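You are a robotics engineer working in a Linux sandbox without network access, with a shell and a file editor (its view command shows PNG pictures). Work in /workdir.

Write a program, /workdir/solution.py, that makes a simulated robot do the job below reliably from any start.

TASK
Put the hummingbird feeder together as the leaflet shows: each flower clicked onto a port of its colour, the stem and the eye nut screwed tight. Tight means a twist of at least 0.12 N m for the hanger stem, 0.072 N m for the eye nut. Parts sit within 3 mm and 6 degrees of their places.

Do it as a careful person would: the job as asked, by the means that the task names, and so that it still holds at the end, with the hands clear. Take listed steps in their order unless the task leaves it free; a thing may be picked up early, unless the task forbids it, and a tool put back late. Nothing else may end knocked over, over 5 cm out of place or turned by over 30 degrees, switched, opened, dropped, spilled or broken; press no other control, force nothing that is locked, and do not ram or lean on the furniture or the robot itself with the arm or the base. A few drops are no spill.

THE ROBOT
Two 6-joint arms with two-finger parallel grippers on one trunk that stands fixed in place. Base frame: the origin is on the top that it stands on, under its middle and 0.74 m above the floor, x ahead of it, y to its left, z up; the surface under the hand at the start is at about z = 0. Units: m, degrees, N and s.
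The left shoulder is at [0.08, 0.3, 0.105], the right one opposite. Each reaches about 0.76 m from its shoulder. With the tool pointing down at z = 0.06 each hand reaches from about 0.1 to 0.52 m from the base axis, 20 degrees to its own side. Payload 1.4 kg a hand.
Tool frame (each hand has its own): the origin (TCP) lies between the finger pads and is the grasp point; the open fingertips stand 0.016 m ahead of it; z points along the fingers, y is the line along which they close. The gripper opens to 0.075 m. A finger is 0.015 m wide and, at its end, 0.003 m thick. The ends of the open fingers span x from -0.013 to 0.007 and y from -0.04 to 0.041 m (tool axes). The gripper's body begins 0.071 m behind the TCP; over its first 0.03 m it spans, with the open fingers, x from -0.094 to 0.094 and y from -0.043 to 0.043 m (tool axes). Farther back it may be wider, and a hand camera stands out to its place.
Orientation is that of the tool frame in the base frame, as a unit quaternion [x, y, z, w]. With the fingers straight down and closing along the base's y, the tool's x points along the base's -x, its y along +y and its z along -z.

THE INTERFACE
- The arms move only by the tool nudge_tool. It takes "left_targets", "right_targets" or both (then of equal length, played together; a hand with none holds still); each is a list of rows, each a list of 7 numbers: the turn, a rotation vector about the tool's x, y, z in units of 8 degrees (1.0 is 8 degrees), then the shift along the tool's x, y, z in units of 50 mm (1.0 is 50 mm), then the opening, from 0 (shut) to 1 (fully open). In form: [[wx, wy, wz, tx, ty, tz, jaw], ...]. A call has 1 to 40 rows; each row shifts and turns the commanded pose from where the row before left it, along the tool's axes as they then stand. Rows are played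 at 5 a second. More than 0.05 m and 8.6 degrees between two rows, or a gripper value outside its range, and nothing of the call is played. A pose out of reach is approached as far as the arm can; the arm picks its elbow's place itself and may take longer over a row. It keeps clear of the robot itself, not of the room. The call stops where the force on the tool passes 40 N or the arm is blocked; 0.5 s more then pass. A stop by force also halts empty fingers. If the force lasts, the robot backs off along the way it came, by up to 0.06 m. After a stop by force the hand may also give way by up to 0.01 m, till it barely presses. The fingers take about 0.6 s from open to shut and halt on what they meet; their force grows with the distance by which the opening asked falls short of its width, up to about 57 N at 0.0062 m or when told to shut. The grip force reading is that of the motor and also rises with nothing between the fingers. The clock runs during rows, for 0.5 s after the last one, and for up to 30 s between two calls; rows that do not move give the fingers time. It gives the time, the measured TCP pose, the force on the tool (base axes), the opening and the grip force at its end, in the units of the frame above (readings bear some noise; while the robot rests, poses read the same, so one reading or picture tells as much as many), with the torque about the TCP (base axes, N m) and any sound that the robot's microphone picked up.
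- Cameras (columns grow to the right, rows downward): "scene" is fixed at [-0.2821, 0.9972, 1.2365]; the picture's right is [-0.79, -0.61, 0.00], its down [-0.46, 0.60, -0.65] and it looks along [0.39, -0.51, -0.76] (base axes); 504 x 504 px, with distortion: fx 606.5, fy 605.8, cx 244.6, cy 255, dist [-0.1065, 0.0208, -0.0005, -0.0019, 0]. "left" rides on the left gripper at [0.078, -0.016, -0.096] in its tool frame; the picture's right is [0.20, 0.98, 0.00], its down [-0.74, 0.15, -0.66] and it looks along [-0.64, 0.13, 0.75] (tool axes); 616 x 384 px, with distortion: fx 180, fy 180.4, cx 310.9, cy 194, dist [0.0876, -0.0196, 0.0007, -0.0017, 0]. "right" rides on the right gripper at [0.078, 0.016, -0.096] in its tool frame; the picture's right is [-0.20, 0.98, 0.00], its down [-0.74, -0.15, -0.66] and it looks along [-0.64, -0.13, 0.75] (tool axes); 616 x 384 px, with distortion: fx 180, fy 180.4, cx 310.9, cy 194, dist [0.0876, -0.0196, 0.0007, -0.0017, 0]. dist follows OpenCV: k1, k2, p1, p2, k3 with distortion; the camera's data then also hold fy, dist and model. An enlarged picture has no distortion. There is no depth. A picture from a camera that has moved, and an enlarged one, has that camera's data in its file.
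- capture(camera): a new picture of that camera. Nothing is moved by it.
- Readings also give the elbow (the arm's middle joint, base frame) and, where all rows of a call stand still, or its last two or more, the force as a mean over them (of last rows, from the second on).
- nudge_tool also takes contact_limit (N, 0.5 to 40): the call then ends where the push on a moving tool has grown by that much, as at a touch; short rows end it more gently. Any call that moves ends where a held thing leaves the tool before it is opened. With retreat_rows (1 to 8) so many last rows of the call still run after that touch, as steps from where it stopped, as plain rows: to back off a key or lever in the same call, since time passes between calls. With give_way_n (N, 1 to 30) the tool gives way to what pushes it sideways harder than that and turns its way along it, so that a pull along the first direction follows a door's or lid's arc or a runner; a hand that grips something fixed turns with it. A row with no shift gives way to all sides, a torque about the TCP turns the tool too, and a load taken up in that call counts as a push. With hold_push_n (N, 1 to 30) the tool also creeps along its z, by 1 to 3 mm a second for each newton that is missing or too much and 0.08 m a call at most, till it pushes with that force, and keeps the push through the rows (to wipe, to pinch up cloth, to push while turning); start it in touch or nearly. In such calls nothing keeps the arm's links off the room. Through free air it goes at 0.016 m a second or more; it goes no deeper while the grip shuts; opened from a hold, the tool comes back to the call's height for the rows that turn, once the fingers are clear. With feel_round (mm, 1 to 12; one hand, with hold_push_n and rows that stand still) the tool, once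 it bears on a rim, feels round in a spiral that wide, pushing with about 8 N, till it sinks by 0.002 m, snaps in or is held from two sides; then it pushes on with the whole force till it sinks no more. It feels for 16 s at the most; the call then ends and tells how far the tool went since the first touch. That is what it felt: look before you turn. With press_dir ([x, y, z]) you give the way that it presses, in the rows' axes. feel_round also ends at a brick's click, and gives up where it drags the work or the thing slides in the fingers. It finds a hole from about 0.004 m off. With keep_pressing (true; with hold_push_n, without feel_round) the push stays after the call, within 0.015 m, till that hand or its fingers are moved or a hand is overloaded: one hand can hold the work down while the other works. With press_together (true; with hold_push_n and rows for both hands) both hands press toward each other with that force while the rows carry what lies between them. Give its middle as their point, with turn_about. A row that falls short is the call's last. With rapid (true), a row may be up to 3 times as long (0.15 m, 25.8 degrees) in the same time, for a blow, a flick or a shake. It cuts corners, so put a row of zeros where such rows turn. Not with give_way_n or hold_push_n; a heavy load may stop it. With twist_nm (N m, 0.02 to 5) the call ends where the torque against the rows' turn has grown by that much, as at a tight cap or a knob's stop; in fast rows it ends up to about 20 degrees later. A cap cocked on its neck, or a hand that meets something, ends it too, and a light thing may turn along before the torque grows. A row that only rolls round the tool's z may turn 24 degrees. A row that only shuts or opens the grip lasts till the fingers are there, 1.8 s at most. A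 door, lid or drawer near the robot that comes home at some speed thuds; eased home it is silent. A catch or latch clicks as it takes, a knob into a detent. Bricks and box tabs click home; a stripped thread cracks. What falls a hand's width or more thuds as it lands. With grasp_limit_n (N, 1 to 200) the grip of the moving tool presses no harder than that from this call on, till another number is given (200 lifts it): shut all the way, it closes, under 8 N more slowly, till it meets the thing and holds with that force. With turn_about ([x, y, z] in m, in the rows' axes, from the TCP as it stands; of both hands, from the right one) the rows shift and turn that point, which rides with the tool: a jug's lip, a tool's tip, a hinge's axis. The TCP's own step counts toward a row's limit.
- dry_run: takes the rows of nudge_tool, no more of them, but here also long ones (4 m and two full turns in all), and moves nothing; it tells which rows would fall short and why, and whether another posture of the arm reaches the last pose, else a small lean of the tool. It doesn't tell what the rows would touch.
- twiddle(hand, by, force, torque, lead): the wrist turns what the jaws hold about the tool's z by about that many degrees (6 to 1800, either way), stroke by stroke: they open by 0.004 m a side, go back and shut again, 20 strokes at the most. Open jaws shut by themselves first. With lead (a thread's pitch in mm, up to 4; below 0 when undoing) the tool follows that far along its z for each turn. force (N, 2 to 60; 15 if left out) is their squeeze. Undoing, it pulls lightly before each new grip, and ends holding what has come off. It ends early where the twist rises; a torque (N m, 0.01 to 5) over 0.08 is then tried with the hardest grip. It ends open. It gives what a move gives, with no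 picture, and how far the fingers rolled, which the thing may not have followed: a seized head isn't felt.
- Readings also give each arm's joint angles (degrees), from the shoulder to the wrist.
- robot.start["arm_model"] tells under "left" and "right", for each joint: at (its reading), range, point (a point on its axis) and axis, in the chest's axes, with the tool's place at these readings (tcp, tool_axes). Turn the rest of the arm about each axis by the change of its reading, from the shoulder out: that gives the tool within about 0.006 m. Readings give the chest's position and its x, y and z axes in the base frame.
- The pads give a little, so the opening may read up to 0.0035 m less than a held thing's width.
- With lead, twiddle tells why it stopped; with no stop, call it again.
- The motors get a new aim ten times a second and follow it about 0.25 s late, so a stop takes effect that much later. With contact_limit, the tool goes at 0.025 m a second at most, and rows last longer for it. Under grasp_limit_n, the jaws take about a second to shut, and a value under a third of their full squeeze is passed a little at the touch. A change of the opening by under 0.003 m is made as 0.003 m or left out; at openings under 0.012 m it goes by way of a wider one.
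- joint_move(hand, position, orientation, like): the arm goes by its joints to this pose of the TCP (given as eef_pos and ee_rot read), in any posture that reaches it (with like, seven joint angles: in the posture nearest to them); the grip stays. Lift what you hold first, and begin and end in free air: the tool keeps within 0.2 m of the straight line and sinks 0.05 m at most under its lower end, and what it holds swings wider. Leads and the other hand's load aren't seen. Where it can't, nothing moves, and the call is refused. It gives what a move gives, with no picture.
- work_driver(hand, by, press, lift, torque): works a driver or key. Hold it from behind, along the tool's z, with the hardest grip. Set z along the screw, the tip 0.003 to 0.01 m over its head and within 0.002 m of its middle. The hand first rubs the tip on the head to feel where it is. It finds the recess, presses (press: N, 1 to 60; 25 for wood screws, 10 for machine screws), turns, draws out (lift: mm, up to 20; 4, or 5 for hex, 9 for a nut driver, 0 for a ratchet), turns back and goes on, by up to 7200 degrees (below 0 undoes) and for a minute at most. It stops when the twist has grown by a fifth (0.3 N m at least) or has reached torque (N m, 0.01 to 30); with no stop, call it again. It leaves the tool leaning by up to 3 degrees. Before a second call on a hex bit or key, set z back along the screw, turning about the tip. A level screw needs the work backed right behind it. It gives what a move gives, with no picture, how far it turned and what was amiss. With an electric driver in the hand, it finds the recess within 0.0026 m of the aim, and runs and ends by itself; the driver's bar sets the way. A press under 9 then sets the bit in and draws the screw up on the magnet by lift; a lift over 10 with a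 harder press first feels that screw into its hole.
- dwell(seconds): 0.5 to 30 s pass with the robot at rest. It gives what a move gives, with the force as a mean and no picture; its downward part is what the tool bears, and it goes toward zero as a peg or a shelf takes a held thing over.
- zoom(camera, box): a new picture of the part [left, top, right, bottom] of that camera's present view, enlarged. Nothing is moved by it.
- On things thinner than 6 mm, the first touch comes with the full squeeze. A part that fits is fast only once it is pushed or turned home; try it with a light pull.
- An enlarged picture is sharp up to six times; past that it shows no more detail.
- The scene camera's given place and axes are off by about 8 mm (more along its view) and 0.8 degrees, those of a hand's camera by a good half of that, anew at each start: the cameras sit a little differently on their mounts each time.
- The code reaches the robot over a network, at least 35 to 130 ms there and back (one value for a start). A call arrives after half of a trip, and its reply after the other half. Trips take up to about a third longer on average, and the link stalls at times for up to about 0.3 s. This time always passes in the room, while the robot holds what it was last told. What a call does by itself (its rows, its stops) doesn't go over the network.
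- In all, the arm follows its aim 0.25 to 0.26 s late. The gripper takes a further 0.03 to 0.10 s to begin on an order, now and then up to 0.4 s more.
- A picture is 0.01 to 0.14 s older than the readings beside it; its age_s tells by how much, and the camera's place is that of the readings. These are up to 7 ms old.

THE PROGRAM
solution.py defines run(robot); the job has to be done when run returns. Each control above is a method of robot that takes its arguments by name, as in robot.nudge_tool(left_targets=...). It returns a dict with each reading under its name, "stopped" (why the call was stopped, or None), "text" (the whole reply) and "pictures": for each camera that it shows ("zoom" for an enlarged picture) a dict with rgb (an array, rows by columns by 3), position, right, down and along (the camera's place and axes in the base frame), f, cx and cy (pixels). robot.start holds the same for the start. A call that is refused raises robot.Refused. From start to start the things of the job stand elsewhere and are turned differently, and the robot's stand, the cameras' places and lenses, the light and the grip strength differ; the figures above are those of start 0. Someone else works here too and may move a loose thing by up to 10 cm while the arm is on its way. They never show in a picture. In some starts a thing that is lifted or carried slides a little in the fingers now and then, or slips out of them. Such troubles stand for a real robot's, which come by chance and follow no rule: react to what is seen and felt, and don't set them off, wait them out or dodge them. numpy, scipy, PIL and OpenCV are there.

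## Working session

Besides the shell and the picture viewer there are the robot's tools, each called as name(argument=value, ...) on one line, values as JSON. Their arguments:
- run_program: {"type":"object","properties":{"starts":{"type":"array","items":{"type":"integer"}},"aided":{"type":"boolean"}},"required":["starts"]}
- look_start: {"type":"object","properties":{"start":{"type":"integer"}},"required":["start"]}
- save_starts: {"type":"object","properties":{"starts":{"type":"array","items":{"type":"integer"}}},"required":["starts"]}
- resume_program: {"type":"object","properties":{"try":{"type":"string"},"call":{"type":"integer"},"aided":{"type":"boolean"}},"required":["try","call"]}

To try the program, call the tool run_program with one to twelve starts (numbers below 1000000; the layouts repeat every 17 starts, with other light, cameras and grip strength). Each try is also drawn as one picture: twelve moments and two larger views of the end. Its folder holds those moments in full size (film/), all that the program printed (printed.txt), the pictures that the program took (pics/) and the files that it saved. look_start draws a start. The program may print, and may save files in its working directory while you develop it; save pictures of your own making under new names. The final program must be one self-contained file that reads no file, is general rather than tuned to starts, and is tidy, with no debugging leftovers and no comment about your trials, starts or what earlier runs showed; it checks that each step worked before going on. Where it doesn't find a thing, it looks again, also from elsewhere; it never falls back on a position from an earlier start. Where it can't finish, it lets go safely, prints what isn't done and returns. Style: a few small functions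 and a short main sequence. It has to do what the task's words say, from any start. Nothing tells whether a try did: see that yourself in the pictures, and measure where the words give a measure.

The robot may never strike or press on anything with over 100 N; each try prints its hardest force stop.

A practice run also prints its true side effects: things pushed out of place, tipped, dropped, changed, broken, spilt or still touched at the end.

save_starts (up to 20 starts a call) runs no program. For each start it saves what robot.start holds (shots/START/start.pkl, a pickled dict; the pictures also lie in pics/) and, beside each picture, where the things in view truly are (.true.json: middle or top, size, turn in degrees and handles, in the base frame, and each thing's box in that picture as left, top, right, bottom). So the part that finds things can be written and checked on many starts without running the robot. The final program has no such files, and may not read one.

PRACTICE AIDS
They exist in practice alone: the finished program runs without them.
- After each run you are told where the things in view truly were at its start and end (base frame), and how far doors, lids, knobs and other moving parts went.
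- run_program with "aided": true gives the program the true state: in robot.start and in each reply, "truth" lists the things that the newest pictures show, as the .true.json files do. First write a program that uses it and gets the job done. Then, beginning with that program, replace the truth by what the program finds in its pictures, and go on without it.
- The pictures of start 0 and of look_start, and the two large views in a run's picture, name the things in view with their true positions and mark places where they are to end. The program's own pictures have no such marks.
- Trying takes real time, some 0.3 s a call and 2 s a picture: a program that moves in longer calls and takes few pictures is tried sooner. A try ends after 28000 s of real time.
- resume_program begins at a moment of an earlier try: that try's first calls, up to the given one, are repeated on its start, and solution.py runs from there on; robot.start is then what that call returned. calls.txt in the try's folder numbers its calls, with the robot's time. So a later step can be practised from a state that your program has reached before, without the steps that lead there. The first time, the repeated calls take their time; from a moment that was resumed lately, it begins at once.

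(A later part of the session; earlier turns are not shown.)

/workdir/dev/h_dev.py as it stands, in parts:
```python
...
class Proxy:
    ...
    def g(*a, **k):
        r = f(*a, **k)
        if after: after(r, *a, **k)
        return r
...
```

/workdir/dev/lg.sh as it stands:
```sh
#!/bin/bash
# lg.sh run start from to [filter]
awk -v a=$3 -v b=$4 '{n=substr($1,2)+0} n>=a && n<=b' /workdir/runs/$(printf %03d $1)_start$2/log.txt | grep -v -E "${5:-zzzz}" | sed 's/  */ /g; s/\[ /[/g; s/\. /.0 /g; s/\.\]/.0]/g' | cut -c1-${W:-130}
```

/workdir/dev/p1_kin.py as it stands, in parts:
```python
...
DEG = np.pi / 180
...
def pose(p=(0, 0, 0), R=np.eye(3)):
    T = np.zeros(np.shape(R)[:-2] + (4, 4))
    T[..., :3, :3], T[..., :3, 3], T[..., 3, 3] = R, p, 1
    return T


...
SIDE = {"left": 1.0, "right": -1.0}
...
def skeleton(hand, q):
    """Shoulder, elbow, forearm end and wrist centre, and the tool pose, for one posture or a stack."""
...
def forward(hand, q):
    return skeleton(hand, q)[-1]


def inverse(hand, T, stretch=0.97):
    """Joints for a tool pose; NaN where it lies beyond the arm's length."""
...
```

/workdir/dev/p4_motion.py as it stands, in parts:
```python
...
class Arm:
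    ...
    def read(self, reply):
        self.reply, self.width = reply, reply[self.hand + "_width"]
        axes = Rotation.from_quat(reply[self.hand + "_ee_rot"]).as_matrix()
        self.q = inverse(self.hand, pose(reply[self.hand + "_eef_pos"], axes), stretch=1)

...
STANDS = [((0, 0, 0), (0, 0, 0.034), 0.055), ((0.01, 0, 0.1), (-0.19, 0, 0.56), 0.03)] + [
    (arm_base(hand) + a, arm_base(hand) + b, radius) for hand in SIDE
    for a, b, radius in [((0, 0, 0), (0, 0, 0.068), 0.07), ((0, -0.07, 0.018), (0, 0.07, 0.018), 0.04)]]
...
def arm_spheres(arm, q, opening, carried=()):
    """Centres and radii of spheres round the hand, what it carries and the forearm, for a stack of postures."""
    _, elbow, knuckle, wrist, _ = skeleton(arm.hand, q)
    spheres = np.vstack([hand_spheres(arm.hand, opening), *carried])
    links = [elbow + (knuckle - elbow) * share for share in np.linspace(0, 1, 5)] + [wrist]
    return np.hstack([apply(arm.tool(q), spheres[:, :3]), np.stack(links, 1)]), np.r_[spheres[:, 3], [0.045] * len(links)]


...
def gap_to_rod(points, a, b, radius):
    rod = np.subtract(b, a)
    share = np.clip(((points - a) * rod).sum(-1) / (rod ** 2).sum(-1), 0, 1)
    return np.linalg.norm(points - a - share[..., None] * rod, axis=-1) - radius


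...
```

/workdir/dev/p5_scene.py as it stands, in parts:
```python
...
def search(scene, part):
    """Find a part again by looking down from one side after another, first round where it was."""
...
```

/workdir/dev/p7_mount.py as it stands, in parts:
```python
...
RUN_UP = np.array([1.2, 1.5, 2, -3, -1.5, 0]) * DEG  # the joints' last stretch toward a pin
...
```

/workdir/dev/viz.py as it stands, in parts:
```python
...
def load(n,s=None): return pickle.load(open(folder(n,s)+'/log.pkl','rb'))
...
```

```bash
cd /workdir/dev; cat > t52.py <<'E'
from dv import *
np.set_printoptions(precision=1,suppress=True,linewidth=200)
out=[]
for d in sorted(glob.glob('/workdir/runs/026_start*')):
    s=d.split('start')[1]; D=pickle.load(open(d+'/dev.pkl','rb')); L=open(d+'/log.txt').read().split('\n'); G={l['n']:l for l in D['log']}
    for i,l in enumerate(L):
        if '] felt' in l:
            n=int(l[1:].split()[0]); pk=[x for x in L[i+1:i+8] if '] picked' in x]
            if not pk: continue
            h=re.search('left|right',pk[0])[0]; lean=float(pk[0].split()[-1]); z=[]; k=n
            F=G[n]['r'][h+'_contact_force'][2]; p0=np.array(G[n]['r'][h+'_eef_pos'])
            while 'grasp_limit_n' not in G[k]['args']: k+=1; z.append((G[k]['r'][h+'_eef_pos'][2]-p0[2])*1e3)
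            R=np.hypot(p0[0]-.06,abs(p0[1])-.3 if p0[1]*SIDE[h]>0 else abs(p0[1])+.3)
            out.append((R,'%s:%d %s %.2f l%d F%.0f %s'%(s,n,pk[0].split()[3][:2],R,lean,F,np.array(z))))
for _,t in sorted(out): print(t,end=' | ')
E
python3 t52.py; echo; cat > t53.py <<'E'
import sys,re,numpy as np,glob
num=lambda t:[float(v) for v in re.findall(r'-?\d+\.?\d*',t)]
A=[]
for d in sorted(glob.glob('/workdir/runs/026_start*')):
    for l in open(d+'/log.txt'):
        x=l.split('] ',1)[-1]
        if x.startswith('tap'): cur=[num(x)[2]]
        if x.startswith('press'): cur.append(num(x)[3])
        if x.startswith('click True'): A.append(cur)
for n in (2,3,4,5):
    a=np.array([c for c in A if len(c)==n])
    if len(a): print(n,len(a),'min',a.min(0),'mean',a.mean(0).round(1),'max',a.max(0),'drop',np.sort(a[:,0]-a[:,1]).round(1)[:5])
E
python3 t53.py
```

```text
52:269 wh 0.09 l23 F7 [3.7 0.  3.2 3.6] | 36:276 wh 0.10 l16 F5 [3.1 1.1 2.5 2.8] | 65:406 ye 0.12 l1 F11 [2.  2.7] | 59:262 wh 0.12 l1 F8 [3.  1.2 2.6 2.9] | 66:277 wh 0.13 l7 F7 [1.  1.  0.6 0.2] | 55:194 wh 0.14 l0 F2 [3.2 1.3 0.9] | 64:105 ye 0.14 l0 F12 [2.9 2.5 2.5] | 36:333 se 0.15 l8 F14 [ 0.5  1.2  0.  -0.1] | 36:115 ye 0.15 l0 F10 [3.3 1.1 2.  2. ] | 66:219 wh 0.16 l8 F9 [3.3 1.9 1.1 1. ] | 59:113 ye 0.16 l1 F10 [2.9 1.  2.8 3.5] | 51:365 se 0.17 l0 F10 [1.5 0.6 0.7] | 51:255 wh 0.17 l8 F8 [1.3 3.3 1.7 1.5] | 36:144 ye 0.17 l1 F11 [1.4 2.9 2.8] | 64:241 wh 0.18 l0 F8 [0.5 2.7 0.5 0.5] | 65:524 wh 0.19 l0 F7 [1.3 1.  3.7 3.7] | 51:309 wh 0.19 l1 F8 [2.4 1.7 1.7 2. ] | 56:139 ye 0.20 l1 F10 [4.2 0.3 3.1 3.3] | 66:135 ye 0.23 l0 F10 [2.1 2.  0.5 0.5] | 56:228 wh 0.23 l1 F6 [3.1 2.  1.9 2.4] | 54:880 ey 0.24 l23 F13 [0.3 0.4] | 56:168 ye 0.24 l15 F12 [3.3 2.2 1.2 1.3] | 36:572 ey 0.25 l23 F12 [ 0.6 -0.3  1.6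  1.5] | 66:569 ey 0.25 l24 F14 [0.4 0.5 0.6 0.3] | 59:623 ey 0.25 l23 F13 [1.7 2.1] | 52:388 se 0.25 l1 F9 [0.3 0.6 0.6 0.6] | 51:663 ey 0.25 l23 F14 [0.4 0.5 0.3 0.6] | 54:554 wh 0.26 l8 F9 [0.6 4.  2.2 1.7] | 54:508 wh 0.27 l1 F8 [2.1 2.2] | 52:137 ye 0.27 l0 F9 [2.8 2.5 0.6 0.6] | 54:432 wh 0.27 l1 F7 [2.5 2.9 1.5 1.4] | 52:287 wh 0.27 l0 F7 [1.9 2.1 2.4 1.9] | 51:138 ye 0.27 l0 F8 [0.1 1.  1.3 1.1] | 54:222 ye 0.28 l0 F10 [2.3 2.5 1.7 1.1] | 65:377 ye 0.28 l1 F8 [2.4 1.9 1.2 1.3] | 52:227 ye 0.28 l1 F9 [5.8 2.2 0.8 0.8] | 51:213 ye 0.28 l1 F7 [1.8 2. ] | 55:281 wh 0.29 l0 F7 [2.2 1.9 2.3 2.4] | 52:103 ye 0.29 l1 F7 [3.5 0.4 3.  4.7] | 55:222 wh 0.29 l0 F5 [5.3 0.  3.4 4.3] | 66:308 se 0.29 l0 F6 [1.9 0.2 1.9 1.9] | 52:628 ey 0.30 l23 F13 [0.8 0.9] | 54:170 ye 0.31 l0 F9 [4.2 0.8 3.9 4. ] | 64:527 ey 0.31 l23 F12 [1.1 1.8 3.1 3.2] | 59:160 ye 0.33 l1 F7 [3.9 0.6 3.  3. ] | 66:248 wh 0.33 l0 F4 [2.5 2.5] | 66:107 ye 0.34 l0 F7 [2.8 1.4 1.1 1.1] | 64:133 ye 0.34 l0 F7 [4.5 0.7 2.1 2.2] | 36:230 wh 0.35 l1 F4 [3.5 1.8 1.8 1.9] | 56:103 ye 0.36 l1 F7 [4.2 1.7 3.8 5.1] | 64:298 se 0.36 l0 F8 [0.7 0.7 2.7 2.7] | 66:171 ye 0.37 l0 F7 [0.9 2.6 2.2 2.1] | 52:180 ye 0.37 l0 F7 [0.3 2.1 2.2] | 56:264 wh 0.37 l16 F6 [2.8 0.9 3.4 3.6] | 54:251 wh 0.37 l0 F5 [1.7 1.8] | 55:318 se 0.37 l0 F8 [3.8 0.6 0.8 1. ] | 55:136 ye 0.38 l0 F6 [1.4 3.2 2.  2. ] | 64:162 ye 0.39 l10 F10 [1.6 1.7 1.9 1.5] | 36:186 ye 0.39 l8 F7 [0.6 0.6 3.2 3.2] | 54:141 ye 0.40 l0 F5 [7.3 0.1 3.4 3.9] | 65:494 wh 0.40 l1 F5 [2.1 1.7 1.7 2.1] | 51:167 ye 0.41 l8 F5 [2.8 2.9 1.7 1.4] | 51:338 wh 0.41 l0 F7 [2.3 2.3] | 54:584 se 0.42 l16 F7 [0.1 0.4] | 56:198 wh 0.43 l8 F6 [2.7 0.3 3.  3.1] | 59:219 wh 0.43 l8 F5 [ 2.4  2.3 -0.2  0.1] | 54:461 wh 0.43 l9 F6 [1.7 1.6 1.8] | 55:165 ye 0.44 l17 F9 [0.7 0.7 0.8 0.8] |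 52:323 wh 0.44 l16 F6 [1.6 2.7 2.7] | 55:108 ye 0.44 l15 F8 [3.6 3.4 0.  0.1] | 64:270 wh 0.45 l16 F5 [5.4 1.8 2. ] | 65:464 ye 0.45 l15 F6 [5.  1.3 2.2 2.2] | 56:308 se 0.45 l15 F7 [1.7 2.  1.9 1.6] | 36:305 wh 0.47 l15 F5 [1.7 1.8] | 64:205 wh 0.48 l8 F2 [0.7 3.3 2.6 2.7] | 59:292 wh 0.48 l16 F6 [3.  2.  0.6 0.6] | 59:322 se 0.48 l16 F7 [0.5 1.  1.6 1.9] | 52:352 wh 0.49 l16 F-0 [4.5 0.4 2.  2.1] | 59:189 ye 0.50 l16 F2 [3.1 1.5 1.2 1.7] | 55:265 wh 0.52 l33 F8 [2.1 2. ] | 54:278 wh 0.53 l16 F1 [5.8 0.5 4.5 4.8] | 52:211 ye 0.53 l32 F8 [1.4 1.7] | 59:142 ye 0.55 l32 F6 [ 4.   4.   0.  -0.2] | 51:196 ye 0.56 l40 F10 [2.  1.8 2.2] | 54:206 ye 0.56 l40 F5 [2.7 2.8] | 
2 3 min [ 5.3 -2.3] mean [ 5.8 -1.5] max [ 6.3 -0.9] drop [7.1 7.2 7.6]
3 55 min [ 3.9  0.9 -4.5] mean [ 5.3  2.  -3. ] max [ 7.   4.5 -0.3] drop [2.  2.3 2.5 2.7 2.7]
4 1 min [ 7.   4.4  1.3 -3.2] mean [ 7.   4.4  1.3 -3.2] max [ 7.   4.4  1.3 -3.2] drop [2.6]
```

```bash
cd /workdir/runs; grep -H "slipped\|left the tool" 0*/log.txt 0*/printed.txt 2>/dev/null | cut -c1-150; ls -d 0*_start* | sed 's/_start.*//' | uniq -c | tr '\n' ' '; cd ../dev; ./lg.sh 26 62 715 735; ./lg.sh 26 65 344 356; ./lg.sh 26 55 34 42;  ./lg.sh 26 59 538 549; ./lg.sh 26 66 208 216
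```

```text
023_start17/log.txt:[79 121s]   ~ nudge_tool stopped in row 3 (left hand): the held thing left the tool; the commanded pose is now the measured one st
023_start17/log.txt:[79 121s] FAILED: the perch ring slipped out of the fingers
023_start21/log.txt:[694 905s]   ~ nudge_tool stopped in row 7 (left hand): the held thing left the tool; the commanded pose is now the measured one s
023_start21/log.txt:[694 905s] FAILED: the eye nut slipped out of the fingers
023_start30/log.txt:[671 961s]   ~ nudge_tool stopped in row 24 (left hand): the held thing left the tool; the commanded pose is now the measured one 
023_start30/log.txt:[671 961s] FAILED: the eye nut slipped out of the fingers
026_start62/log.txt:[732 873s]   ~ nudge_tool stopped in row 6 (right hand): the held thing left the tool; the commanded pose is now the measured one 
026_start62/log.txt:[732 873s] FAILED: the cover slipped out of the fingers
026_start65/log.txt:[353 436s]   ~ nudge_tool stopped in row 5 (left hand): the held thing left the tool; the commanded pose is now the measured one s
026_start65/log.txt:[353 436s] FAILED: the basin slipped out of the fingers
      1 002       1 003       1 004       1 005       1 006       3 007       6 008       1 009       1 010       1 011       3 012       1 013       1 014       1 015       1 016       1 017       1 018       1 019       1 020       3 021       1 022      12 023       1 024      12 025      12 026 [715 852s] held 0.97 width 26.5 [-1.5 -0.2 24.8] tilt [1.2 -1.5]
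[715 852s] look basin False [254.9 -74.6 -13.0 ] tilt [0.3 0.1]
[716 854s] creep [0.0 3.6 51.2] tilt [-0.4 -2.1] F [4.4, 2.0, 10.8]
[717 855s] creep [-0.2 3.6 50.1] tilt [-0.3 -2.0 ] F [4.9, 0.2, 12.8]
[719 857s] held 0.98 width 26.9 [-1.4 0.2 24.4] tilt [1.3 -0.9]
[719 857s] look basin False [254.9 -74.6 -13.0 ] tilt [0.3 0.1]
[721 860s] creep [-3.5 -2.8 55.4] tilt [1.5 0.2] F [-2.6, -3.7, 5.2]
[722 860s] held 0.98 width 26.9 [-1.4 0.2 24.4] tilt [1.4 1.1]
[722 860s] look basin False [254.9 -74.6 -13.0 ] tilt [0.3 0.1]
[723 861s] creep [-2.7 -1.8 54.6] tilt [3.0 0.6] F [0.7, -4.3, 10.0]
[724 863s] creep [-1.6 -1.3 50.5] tilt [4.9 1.1] F [2.8, -3.7, 13.7]
[726 865s] held 0.98 width 27.5 [-1.3 1.0 23.7] tilt [1.5 -3.3]
[726 865s] look basin False [254.9 -74.6 -13.0 ] tilt [0.3 0.1]
[728 868s] creep [-1.6 -0.3 53.4] tilt [0.9 -0.7] F [-0.3, -5.5, 8.5]
[729 868s] held 0.97 width 27.5 [-1.3 1.0 23.6] tilt [1.4 -0.0 ]
[729 868s] look basin False [254.9 -74.6 -13.0 ] tilt [0.3 0.1]
[730 870s] creep [-1.8 0.2 53.6] tilt [1.7 -0.2] F [1.1, -5.3, 12.6]
[731 871s] creep [-2.3 0.3 52.6] tilt [3.3 0.3] F [1.9, -3.6, 17.6]
[731 871s] aligned [-2.3 0.3 52.6] tilt [3.3 0.3] F [1.9, -3.6, 17.6]
[732 873s] ~ nudge_tool stopped in row 6 (right hand): the held thing left the tool; the commanded pose is now the measured one st
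[732 873s] FAILED: the cover slipped out of the fingers
[733 876s] travel right [25.0 0.0 0.0 -6.0 0.0 -90.0] lean 2
[735 882s] travel right [50.0 0.0 0.0 -6.0 0.0 90.0] lean 1
[344 426s] look basin True [243.2 280.8 0.6] tilt [-0.1 0.1]
[344 426s] CK 2 mount cover real 877 cpu 30
[346 428s] travel left [-7.0 -9.0 23.0 -13.0 0.0 -1.0] lean 0
[347 428s] look basin True [242.5 280.8 0.5] tilt [-0.0 -0.2]
[349 430s] look basin True [242.4 281.3 0.6] tilt [-0.1 -0.3]
[352 434s] picked basin left [242.4 281.3] lean 0
[353 436s] ~ nudge_tool stopped in row 5 (left hand): the held thing left the tool; the commanded pose is now the measured one sto
[353 436s] FAILED: the basin slipped out of the fingers
[354 438s] travel left [-25.0 0.0 0.0 -6.0 0.0 0.0] lean 8
[355 438s] FOUND basin [257.1 242.2 0.0 ]
[34 29s] survey [('cover', 226, -451), ('basin', 270, -226), ('perch ', 294, 6), ('rain g', 455, -371), ('ant mo', 410, -507), ('h
[34 29s] CK 0 real 130 cpu 21
[35 53s] travel left [45.0 -10.0 8.0 -10.0 0.0 0.0] lean 8
[37 56s] travel right [66.0 36.0 -18.0 -17.0 2.0 0.0] lean 1
[38 56s] look perch ring False [294.2 6.0 -0.0 ] tilt [0.0 0.0]
[38 56s] FAILED: the perch ring is not where it was
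[39 59s] travel right [50.0 0.0 0.0 -6.0 0.0 -90.0] lean 7
[40 59s] FOUND perch ring [267.7 -45.8 0.0 ]
[42 63s] travel right [35.0 26.0 -2.0 -29.0 6.0 30.0] lean 8
[540 716s] look basin True [246.0 17.1 0.4] tilt [-0.2 0.1]
[540 716s] CK 13 mount rain guard real 1726 cpu 36
[541 721s] travel left [45.0 -10.0 8.0 -10.0 0.0 0.0] lean 10
[543 723s] travel right [-0.0 -11.0 38.0 -53.0 -1.0 -0.0] lean 24
[544 723s] look ant moat False [332.5 -302.9 -0.0 ] tilt [0.0 0.0]
[544 723s] FAILED: the ant moat is not where it was
[545 725s] travel right [0.0 0.0 0.0 -6.0 0.0 0.0] lean 6
[547 729s] travel right [0.0 0.0 0.0 -6.0 0.0 90.0] lean 5
[548 729s] FOUND ant moat [283.9 -276.5 0.0 ]
[208 280s] look basin True [239.2 20.9 2.5] tilt [0.3 -0.1]
[208 280s] CK 6 mount yellow flower real 640 cpu 27
[210 284s] travel right [112.0 -19.0 45.0 -27.0 1.0 39.0] lean 0
[211 284s] look white flower False [30.4 -152.7 0.0 ] tilt [0.0 0.0]
[211 284s] FAILED: the white flower is not where it was
[212 288s] travel right [75.0 0.0 0.0 -6.0 0.0 0.0] lean 6
[213 288s] FOUND white flower [93.1 -150.8 0.0 ]
[215 291s] travel right [62.0 -10.0 41.0 -24.0 6.0 -37.0] lean 8
[216 291s] look white flower True [90.2 -153.1 3.4] tilt [-0.0 -0.0]
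```

```bash
cd /workdir/dev; cat > t54.py <<'E'
from dv import *
np.set_printoptions(precision=1,suppress=True,linewidth=200)
num=lambda t:[float(v) for v in re.findall(r'-?\d+\.?\d*',t)]
good=[];bad=[]
for d in sorted(glob.glob('/workdir/runs/%03d_start*'%int(sys.argv[1]))):
    s=d.split('start')[1]; D=pickle.load(open(d+'/dev.pkl','rb')); G={l['n']:l for l in D['log']}; c=[]
    for l in open(d+'/log.txt'):
        x=l.split('] ',1)[-1]
        if x.startswith('bring'): h=x.split()[1]; c=[]
        if x.startswith('picked'): kind=x.split()[2]
        if x.startswith('creep') and s not in('62',):
            c.append(num(x)[:3])
            if len(c)==3:
                way=G[int(l[1:].split()[0])]['aims'][h][1]; ok=(way[:5]==np.sign(RUN_UP[:5])).all()
                (good if ok else bad).append((np.hypot(*c[2][:2]),s,l.split()[0],kind,np.int32(way),np.array(c))); c=[]
for name,a in (('good',good),('bad',bad)):
    e=np.array([x[0] for x in a]); print(name,len(e),np.percentile(e,[25,50,75,90,97]))
for x in sorted(good,key=first)[-14:]+sorted(bad,key=first)[-8:]: print('%.1f'%x[0],*x[1:5],*x[5])
E
python3 t54.py 26
```

```text
good 149 [0.4 0.9 1.4 2.3 3.1]
bad 135 [0.6 1.2 2.2 3.2 5.4]
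2.4 51 [589 moat [ 1  1  1 -1 -1  1] [-3.2 -1.5 41.6] [ 0.3 -0.7 42.7] [ 2.4  0.2 40. ]
2.6 54 [391 flower [ 1  1  1 -1 -1 -1] [ 1.7  2.2 15. ] [ 2.9 -1.6 13.7] [ 2.5 -0.7 10.8]
2.6 65 [107 left [ 1  1  1 -1 -1  1] [-2.9 -0.  48.3] [-2.6 -0.1 48.1] [-2.6 -0.  47.9]
2.6 51 [289 flower [ 1  1  1 -1 -1  1] [ 1.  -1.3 15.4] [ 2.1 -2.  14.7] [2.5 0.8 9.3]
2.7 65 [302 left [ 1  1  1 -1 -1  1] [-4.2  1.6 48.2] [-3.3  0.1 46.2] [-2.7 -0.2 45.8]
2.8 54 [664 ring [ 1  1  1 -1 -1  1] [ 1.8 -0.5 26.7] [ 2.7 -0.1 24.1] [ 2.8 -0.1 21.9]
3.1 66 [340 ring [ 1  1  1 -1 -1 -1] [-0.2 -0.2 24.9] [ 0.2 -0.9 25.3] [ 2.6  1.6 23.2]
3.1 54 [522 flower [ 1  1  1 -1 -1  1] [-1.9  1.2 12.3] [-1.   0.7 13. ] [ 1.5 -2.7 11.6]
3.1 65 [121 left [ 1  1  1 -1 -1  1] [-3.4  0.3 47.9] [-3.2  0.1 47.8] [-3.1  0.  47.6]
3.1 56 [481 stem [ 1  1  1 -1 -1  1] [-5.4 -0.7 17.9] [-2.8 -0.2 15.9] [-3.1  0.4 12.7]
3.4 56 [383 ring [ 1  1  1 -1 -1  1] [ 1.2 -0.8 26.1] [ 2.4 -0.1 22.9] [ 3.4  0.2 23.1]
3.9 54 [409 flower [ 1  1  1 -1 -1  1] [-4.1  1.2 14. ] [-4.4 -0.2 12.4] [-3.9 -0.3 11.8]
4.2 65 [80 left [ 1  1  1 -1 -1  1] [ 0.   0.6 49.2] [ 3.2 -3.1 48.4] [ 3.5 -2.3 48.3]
4.7 65 [172 left [ 1  1  1 -1 -1  1] [-3.2  0.4 49.3] [-4.9  0.6 46.3] [-4.7  0.5 46.2]
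3.7 56 [119 flower [-1  1  1 -1 -1  1] [ 3.  -2.4 15.2] [ 3.2 -1.2 12.7] [ 3.7  0.  11.1]
4.7 64 [492 moat [-1  1  1 -1 -1  1] [-3.  -3.4 42.5] [-0.3 -4.4 40.6] [ 0.3 -4.7 39.5]
5.4 56 [287 flower [-1 -1  1 -1 -1  1] [-2.4 -4.8 14.8] [ 0.6 -5.4 11.6] [-0.1 -5.4 10.7]
5.4 54 [490 flower [-1  1  1 -1 -1  1] [-1.9 -5.6 16.2] [ 0.3 -5.3 12.6] [-0.7 -5.4  8.8]
5.5 54 [416 flower [-1  1  1 -1 -1  1] [-5.7  1.8 13.6] [-5.5  0.1 11.5] [-5.5 -0.1 11.5]
5.5 65 [130 left [ 1 -1  1  1 -1  1] [-4.   1.1 51.9] [-5.2  1.  50.8] [-5.4  1.1 50.8]
5.8 66 [194 flower [-1  1  1 -1 -1  1] [-6.1  2.8  9.8] [-5.6 -1.3  9.9] [-5.7 -1.3  9.9]
5.9 54 [402 flower [-1  1  1 -1 -1  1] [-5.8 -0.3 11. ] [-5.8  0.2 11.8] [-5.9 -0.3 11.4]
```

```bash
cd /workdir/dev; ./lg.sh 26 36 256 285 "creep|held"; ./lg.sh 26 65 548 563; ./lg.sh 26 66 270 284; ./lg.sh 26 55 188 200; cat > t55.py <<'E'
from dv import *
np.set_printoptions(precision=0,suppress=True,linewidth=200)
class A: pass
for s,h,ns in [(36,'right',[260,261,262,263,271,272,274]),(55,'right',[194]),(65,'right',[429,430,431]),(65,'left',[438,440,472,553,555,557,558,560]),(66,'right',[273,275,279])]:
    D=pickle.load(open(f'/workdir/runs/026_start{s}/dev.pkl','rb')); G={l['n']:l for l in D['log']}
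    for n in ns:
        r=G[n]['r']; q=inverse(h,pose(r[h+'_eef_pos'],Rotation.from_quat(r[h+'_ee_rot']).as_matrix()),1)
        a=A(); a.hand=h; a.tool=lambda q:forward(h,q)
        P,R=arm_spheres(a,q[None],r[h+'_width']); g=np.array([gap_to_rod(P[0],*rod)-R for rod in STANDS]); sh,el=skeleton(h,q)[:2]
        own=(gap_to_rod(P[0],sh,el,.038)-R)[:-6]
        i,j=np.unravel_index(g.argmin(),g.shape)
        print(s,n,h[0],q/DEG,'w%.0f'%(r[h+'_width']*1e3),'tcp',np.array(r[h+'_eef_pos'])*1e3,'rod',i,'sph',j,'gap %.0f'%(g.min()*1e3),P[0,j]*1e3,'own %.0f'%(own.min()*1e3),own.argmin())
E
python3 t55.py; ls /workdir/dev/*.py | tr '\n' ' '; grep -l dry_run /workdir/dev/*.py
```

```text
[256 337s] travel right [6.0 -31.0 52.0 -21.0 0.0 -33.0] lean 1
[257 337s] look white flower True [155.5 -263.5 4.8] tilt [-0.0 0.0]
[259 339s] look white flower True [154.8 -264.1 4.8] tilt [-0.0 0.0]
[260 340s] ~ nudge_tool None right hand out of reach, approached as far as the arm can: row 2 (row 2: the arm would meet the robot
[260 340s] felt [145.5 -258.0 22.9]
[261 341s] ~ nudge_tool None right hand out of reach, approached as far as the arm can: row 1 (row 1: the arm would meet the robot
[262 342s] ~ nudge_tool None right hand out of reach, approached as far as the arm can: row 1 (row 1: the arm would meet the robot
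[263 342s] ~ nudge_tool None right hand out of reach, approached as far as the arm can: row 1 (row 1: the arm would meet the robot
[266 346s] FAILED: the white flower was not caught
[267 346s] GUARDED right [145.7 -257.0 40.9]
[268 346s] GUARDED right [146.5 -258.4 40.9]
[269 346s] GUARDED right [148.0 -259.1 41.3]
[271 348s] ~ nudge_tool stopped in row 4 (right hand): the arm was blocked (arm near the robot's body); the commanded pose is now 
[272 350s] ~ nudge_tool None right hand out of reach, approached as far as the arm can: row 2 (row 2: the arm would meet the robot
[272 350s] travel right [1.0 -18.0 45.0 -12.0 7.0 -25.0] lean 8
[273 350s] look white flower True [154.1 -263.8 6.9] tilt [-0.0 0.0]
[274 351s] ~ nudge_tool None right hand out of reach, approached as far as the arm can: row 1 (row 1: the arm would meet the robot
[275 351s] look white flower True [154.0 -263.9 6.4] tilt [-0.0 0.0]
[276 354s] felt [155.0 -264.8 2.9]
[283 360s] picked white flower right [155.0 -264.8] lean 16
[284 363s] travel right [50.0 19.0 4.0 -16.0 14.0 -63.0] lean 15
[285 363s] look basin True [237.8 17.6 0.1] tilt [-0.0 0.1]
[285 363s] bring right [50.0 20.0 4.0 -16.0 14.0 -62.0] lean 15 w 26.1
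[548 697s] GUARDED right [2.7 83.2 18.0 ]
[549 697s] GUARDED right [1.1 83.3 18.0 ]
[550 697s] GUARDED right [2.4 82.2 18.5]
[551 701s] travel right [-45.0 -10.0 8.0 -10.0 0.0 0.0] lean 13
[553 708s] ~ nudge_tool None left hand out of reach, approached as far as the arm can: row 26 (row 26: the arm would meet the robo
[553 708s] travel left [-116.0 -12.0 40.0 -28.0 -1.0 -102.0] lean 2
[554 708s] look white flower True [4.4 83.5 3.4] tilt [0.0 -0.0]
[555 709s] ~ nudge_tool None left hand out of reach, approached as far as the arm can: row 2 (row 2: the arm would meet the robot'
[556 709s] look white flower True [5.0 82.2 3.8] tilt [0.0 -0.0]
[557 710s] ~ nudge_tool None left hand out of reach, approached as far as the arm can: row 2 (row 2: the arm would meet the robot'
[557 710s] felt [20.0 76.1 34.1]
[558 711s] ~ nudge_tool None left hand out of reach, approached as far as the arm can: row 1 (row 1: the arm would meet the robot'
[559 712s] ~ nudge_tool None left hand out of reach, approached as far as the arm can: row 2 (row 2: the arm would meet the robot'
[560 713s] ~ nudge_tool None left hand out of reach, approached as far as the arm can: row 2 (row 2: the arm would meet the robot'
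[563 717s] FAILED: the white flower was not caught
[563 717s] Traceback (most recent call last):
[270 357s] GUARDED right [31.4 -426.3 18.0 ]
[271 357s] GUARDED right [32.9 -425.6 18.5]
[273 364s] ~ nudge_tool stopped in row 25 (right hand): the arm was blocked (arm near the robot's body); the commanded pose is now
[273 364s] travel right [-120.0 -18.0 46.0 -22.0 4.0 -37.0] lean 9
[274 364s] look white flower True [36.1 -421.5 3.6] tilt [0.0 0.0]
[275 365s] ~ nudge_tool None right hand out of reach, approached as far as the arm can: row 2 (row 2: the arm would meet the robot
[276 365s] look white flower True [36.0 -421.8 3.5] tilt [0.0 0.0]
[277 368s] felt [34.8 -422.1 0.4]
[279 370s] ~ nudge_tool None right hand out of reach, approached as far as the arm can: row 1 (row 1: the arm would meet the robot
[282 372s] held 1.00 width 25.8 [4.0 -0.1 17.1] tilt [0.0 0.0]
[284 374s] held 1.00 width 25.8 [4.0 -0.1 17.1] tilt [-0.1 -0.1]
[284 374s] picked white flower right [34.8 -422.1] lean 7
[188 244s] look basin True [250.5 32.5 1.4] tilt [0.1 -0.9]
[188 244s] CK 6 mount yellow flower real 571 cpu 27
[190 250s] travel right [-106.0 -20.0 46.0 -25.0 0.0 -37.0] lean 1
[191 250s] look white flower True [38.8 -441.1 3.3] tilt [0.0 0.0]
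[193 252s] look white flower True [38.6 -442.0 2.9] tilt [0.0 0.0]
[194 254s] ~ nudge_tool None right hand out of reach, approached as far as the arm can: row 5 (row 5: the arm would meet the robot
[194 254s] felt [37.9 -442.3 1.6]
[198 257s] held 1.00 width 26.1 [1.6 0.3 16.9] tilt [0.0 0.0]
[200 259s] held 1.00 width 26.1 [1.6 0.3 16.9] tilt [0.1 -0.1]
[200 259s] picked white flower right [37.9 -442.3] lean 0
36 260 r [  7. -30.  56. -26.  -0. -32.] w41 tcp [ 152. -266.   38.] rod 4 sph 7 gap 2 [ 148. -299.   91.] own 12 7
36 261 r [  7. -30.  56. -26.  -0. -32.] w41 tcp [ 152. -266.   38.] rod 4 sph 7 gap 1 [ 148. -299.   91.] own 12 7
36 262 r [  7. -30.  56. -26.  -0. -32.] w41 tcp [ 152. -266.   38.] rod 4 sph 7 gap 1 [ 147. -299.   91.] own 12 7
36 263 r [  7. -30.  56. -26.  -0. -32.] w41 tcp [ 152. -266.   38.] rod 4 sph 7 gap 1 [ 148. -299.   91.] own 12 7
36 271 r [  4. -23.  45. -14.   3. -29.] w75 tcp [ 150. -265.   81.] rod 4 sph 1 gap -3 [ 132. -300.   71.] own 10 5
36 272 r [  4. -23.  45. -14.   3. -29.] w75 tcp [ 150. -265.   80.] rod 4 sph 1 gap -3 [ 132. -301.   71.] own 10 5
36 274 r [  4. -23.  46. -14.   3. -29.] w41 tcp [ 150. -265.   78.] rod 4 sph 3 gap 4 [ 142. -289.   82.] own 15 5
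55 194 r [-105.  -18.   54.  -35.    0.  -38.] w41 tcp [  51. -438.   21.] rod 5 sph 3 gap 7 [  34. -420.   25.] own 51 17
65 429 r [ 90. -31.  43. -20.   1. -24.] w75 tcp [  39. -170.   98.] rod 5 sph 1 gap 36 [  74. -185.   83.] own 36 17
65 430 r [ 91. -24.  43. -21.   1. -26.] w75 tcp [  36. -168.   81.] rod 5 sph 1 gap 25 [  71. -184.   69.] own 40 17
65 431 r [ 91. -25.  43. -22.   1. -26.] w75 tcp [  36. -167.   81.] rod 5 sph 1 gap 24 [  71. -184.   68.] own 40 17
65 438 l [-94.  38. -23. -30.  -7. -16.] w41 tcp [  18. -155.   61.] rod 1 sph 17 gap 14 [ 45. -47. 138.] own 176 17
65 440 l [-94.  39. -21. -33.  -7. -16.] w41 tcp [  20. -158.   53.] rod 1 sph 17 gap 15 [ 47. -49. 129.] own 182 17
65 472 l [-90.  35. -24. -33.   1.  21.] w26 tcp [  48. -175.   95.] rod 1 sph 17 gap 18 [ -1. -69. 163.] own 190 15
65 553 l [-115.  -15.   40.  -26.   -2. -102.] w75 tcp [ 4. 94. 66.] rod 0 sph 0 gap 10 [-20.  63.  55.] own 77 9
65 555 l [-115.  -13.   42.  -29.   -1. -103.] w41 tcp [ 5. 90. 56.] rod 0 sph 2 gap 13 [-13.  72.  60.] own 87 13
65 557 l [-115.  -13.   42.  -29.   -1. -104.] w41 tcp [ 4. 89. 53.] rod 0 sph 2 gap 12 [-13.  72.  57.] own 87 13
65 558 l [-115.  -13.   42.  -30.   -1. -103.] w41 tcp [ 4. 89. 53.] rod 0 sph 2 gap 11 [-13.  72.  57.] own 87 13
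65 560 l [-115.  -13.   42.  -30.   -1. -103.] w41 tcp [ 4. 89. 53.] rod 0 sph 2 gap 11 [-13.  72.  57.] own 87 13
66 273 r [-117.  -16.   45.  -23.    4.  -35.] w75 tcp [  34. -430.   59.] rod 5 sph 1 gap 13 [  17. -394.   49.] own 36 7
66 275 r [-117.  -16.   45.  -23.    4.  -35.] w41 tcp [  34. -430.   59.] rod 5 sph 1 gap 16 [  25. -409.   48.] own 46 7
66 279 r [-120.  -14.   53.  -33.    3.  -37.] w41 tcp [  29. -425.   21.] rod 5 sph 3 gap 6 [  16. -404.   25.] own 46 7
/workdir/dev/build.py /workdir/dev/cr.py /workdir/dev/dv.py /workdir/dev/e1.py /workdir/dev/e2.py /workdir/dev/e3.py /workdir/dev/e4.py /workdir/dev/explib.py /workdir/dev/fit0.py /workdir/dev/g1.py /workdir/dev/g10.py /workdir/dev/g11.py /workdir/dev/g2.py /workdir/dev/g3.py /workdir/dev/g3b.py /workdir/dev/g4.py /workdir/dev/g5.py /workdir/dev/g6.py /workdir/dev/g7.py /workdir/dev/g8.py /workdir/dev/g9.py /workdir/dev/h_dev.py /workdir/dev/kfit.py /workdir/dev/kin.py /workdir/dev/lay.py /workdir/dev/mo.py /workdir/dev/old.py /workdir/dev/old_motion0.py /workdir/dev/ov.py /workdir/dev/p1_kin.py /workdir/dev/p2_shapes.py /workdir/dev/p3_vision.py /workdir/dev/p3b_cal.py /workdir/dev/p4_motion.py /workdir/dev/p5_scene.py /workdir/dev/p6_pick.py /workdir/dev/p7_mount.py /workdir/dev/p8_main.py /workdir/dev/raw.py /workdir/dev/sm.py /workdir/dev/t1.py /workdir/dev/t10.py /workdir/dev/t11.py /workdir/dev/t12.py /workdir/dev/t13.py /workdir/dev/t14.py /workdir/dev/t15.py /workdir/dev/t16.py /workdir/dev/t17.py /workdir/dev/t18.py /workdir/dev/t19.py /workdir/dev/t2.py /workdir/dev/t20.py /workdir/dev/t21.py /workdir/dev/t22.py /workdir/dev/t3.py /workdir/dev/t30.py /workdir/dev/t31.py /workdir/dev/t32.py /workdir/dev/t33.py /workdir/dev/t34.py /workdir/dev/t35.py /workdir/dev/t36.py /workdir/dev/t37.py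 /workdir/dev/t38.py /workdir/dev/t39.py /workdir/dev/t4.py /workdir/dev/t40.py /workdir/dev/t41.py /workdir/dev/t42.py /workdir/dev/t43.py /workdir/dev/t44.py /workdir/dev/t5.py /workdir/dev/t50.py /workdir/dev/t51.py /workdir/dev/t52.py /workdir/dev/t53.py /workdir/dev/t54.py /workdir/dev/t55.py /workdir/dev/t6.py /workdir/dev/t7.py /workdir/dev/t8.py /workdir/dev/t9.py /workdir/dev/taps.py /workdir/dev/viz.py /workdir/dev/x1.py /workdir/dev/x10.py /workdir/dev/x11.py /workdir/dev/x2.py /workdir/dev/x3.py /workdir/dev/x4.py /workdir/dev/x5.py /workdir/dev/x6.py /workdir/dev/x7.py /workdir/dev/x8.py /workdir/dev/x9.py /workdir/dev/xall.py /workdir/dev/xt.py /workdir/dev/h_dev.py
/workdir/dev/p4_motion.py
/workdir/dev/x10.py
```

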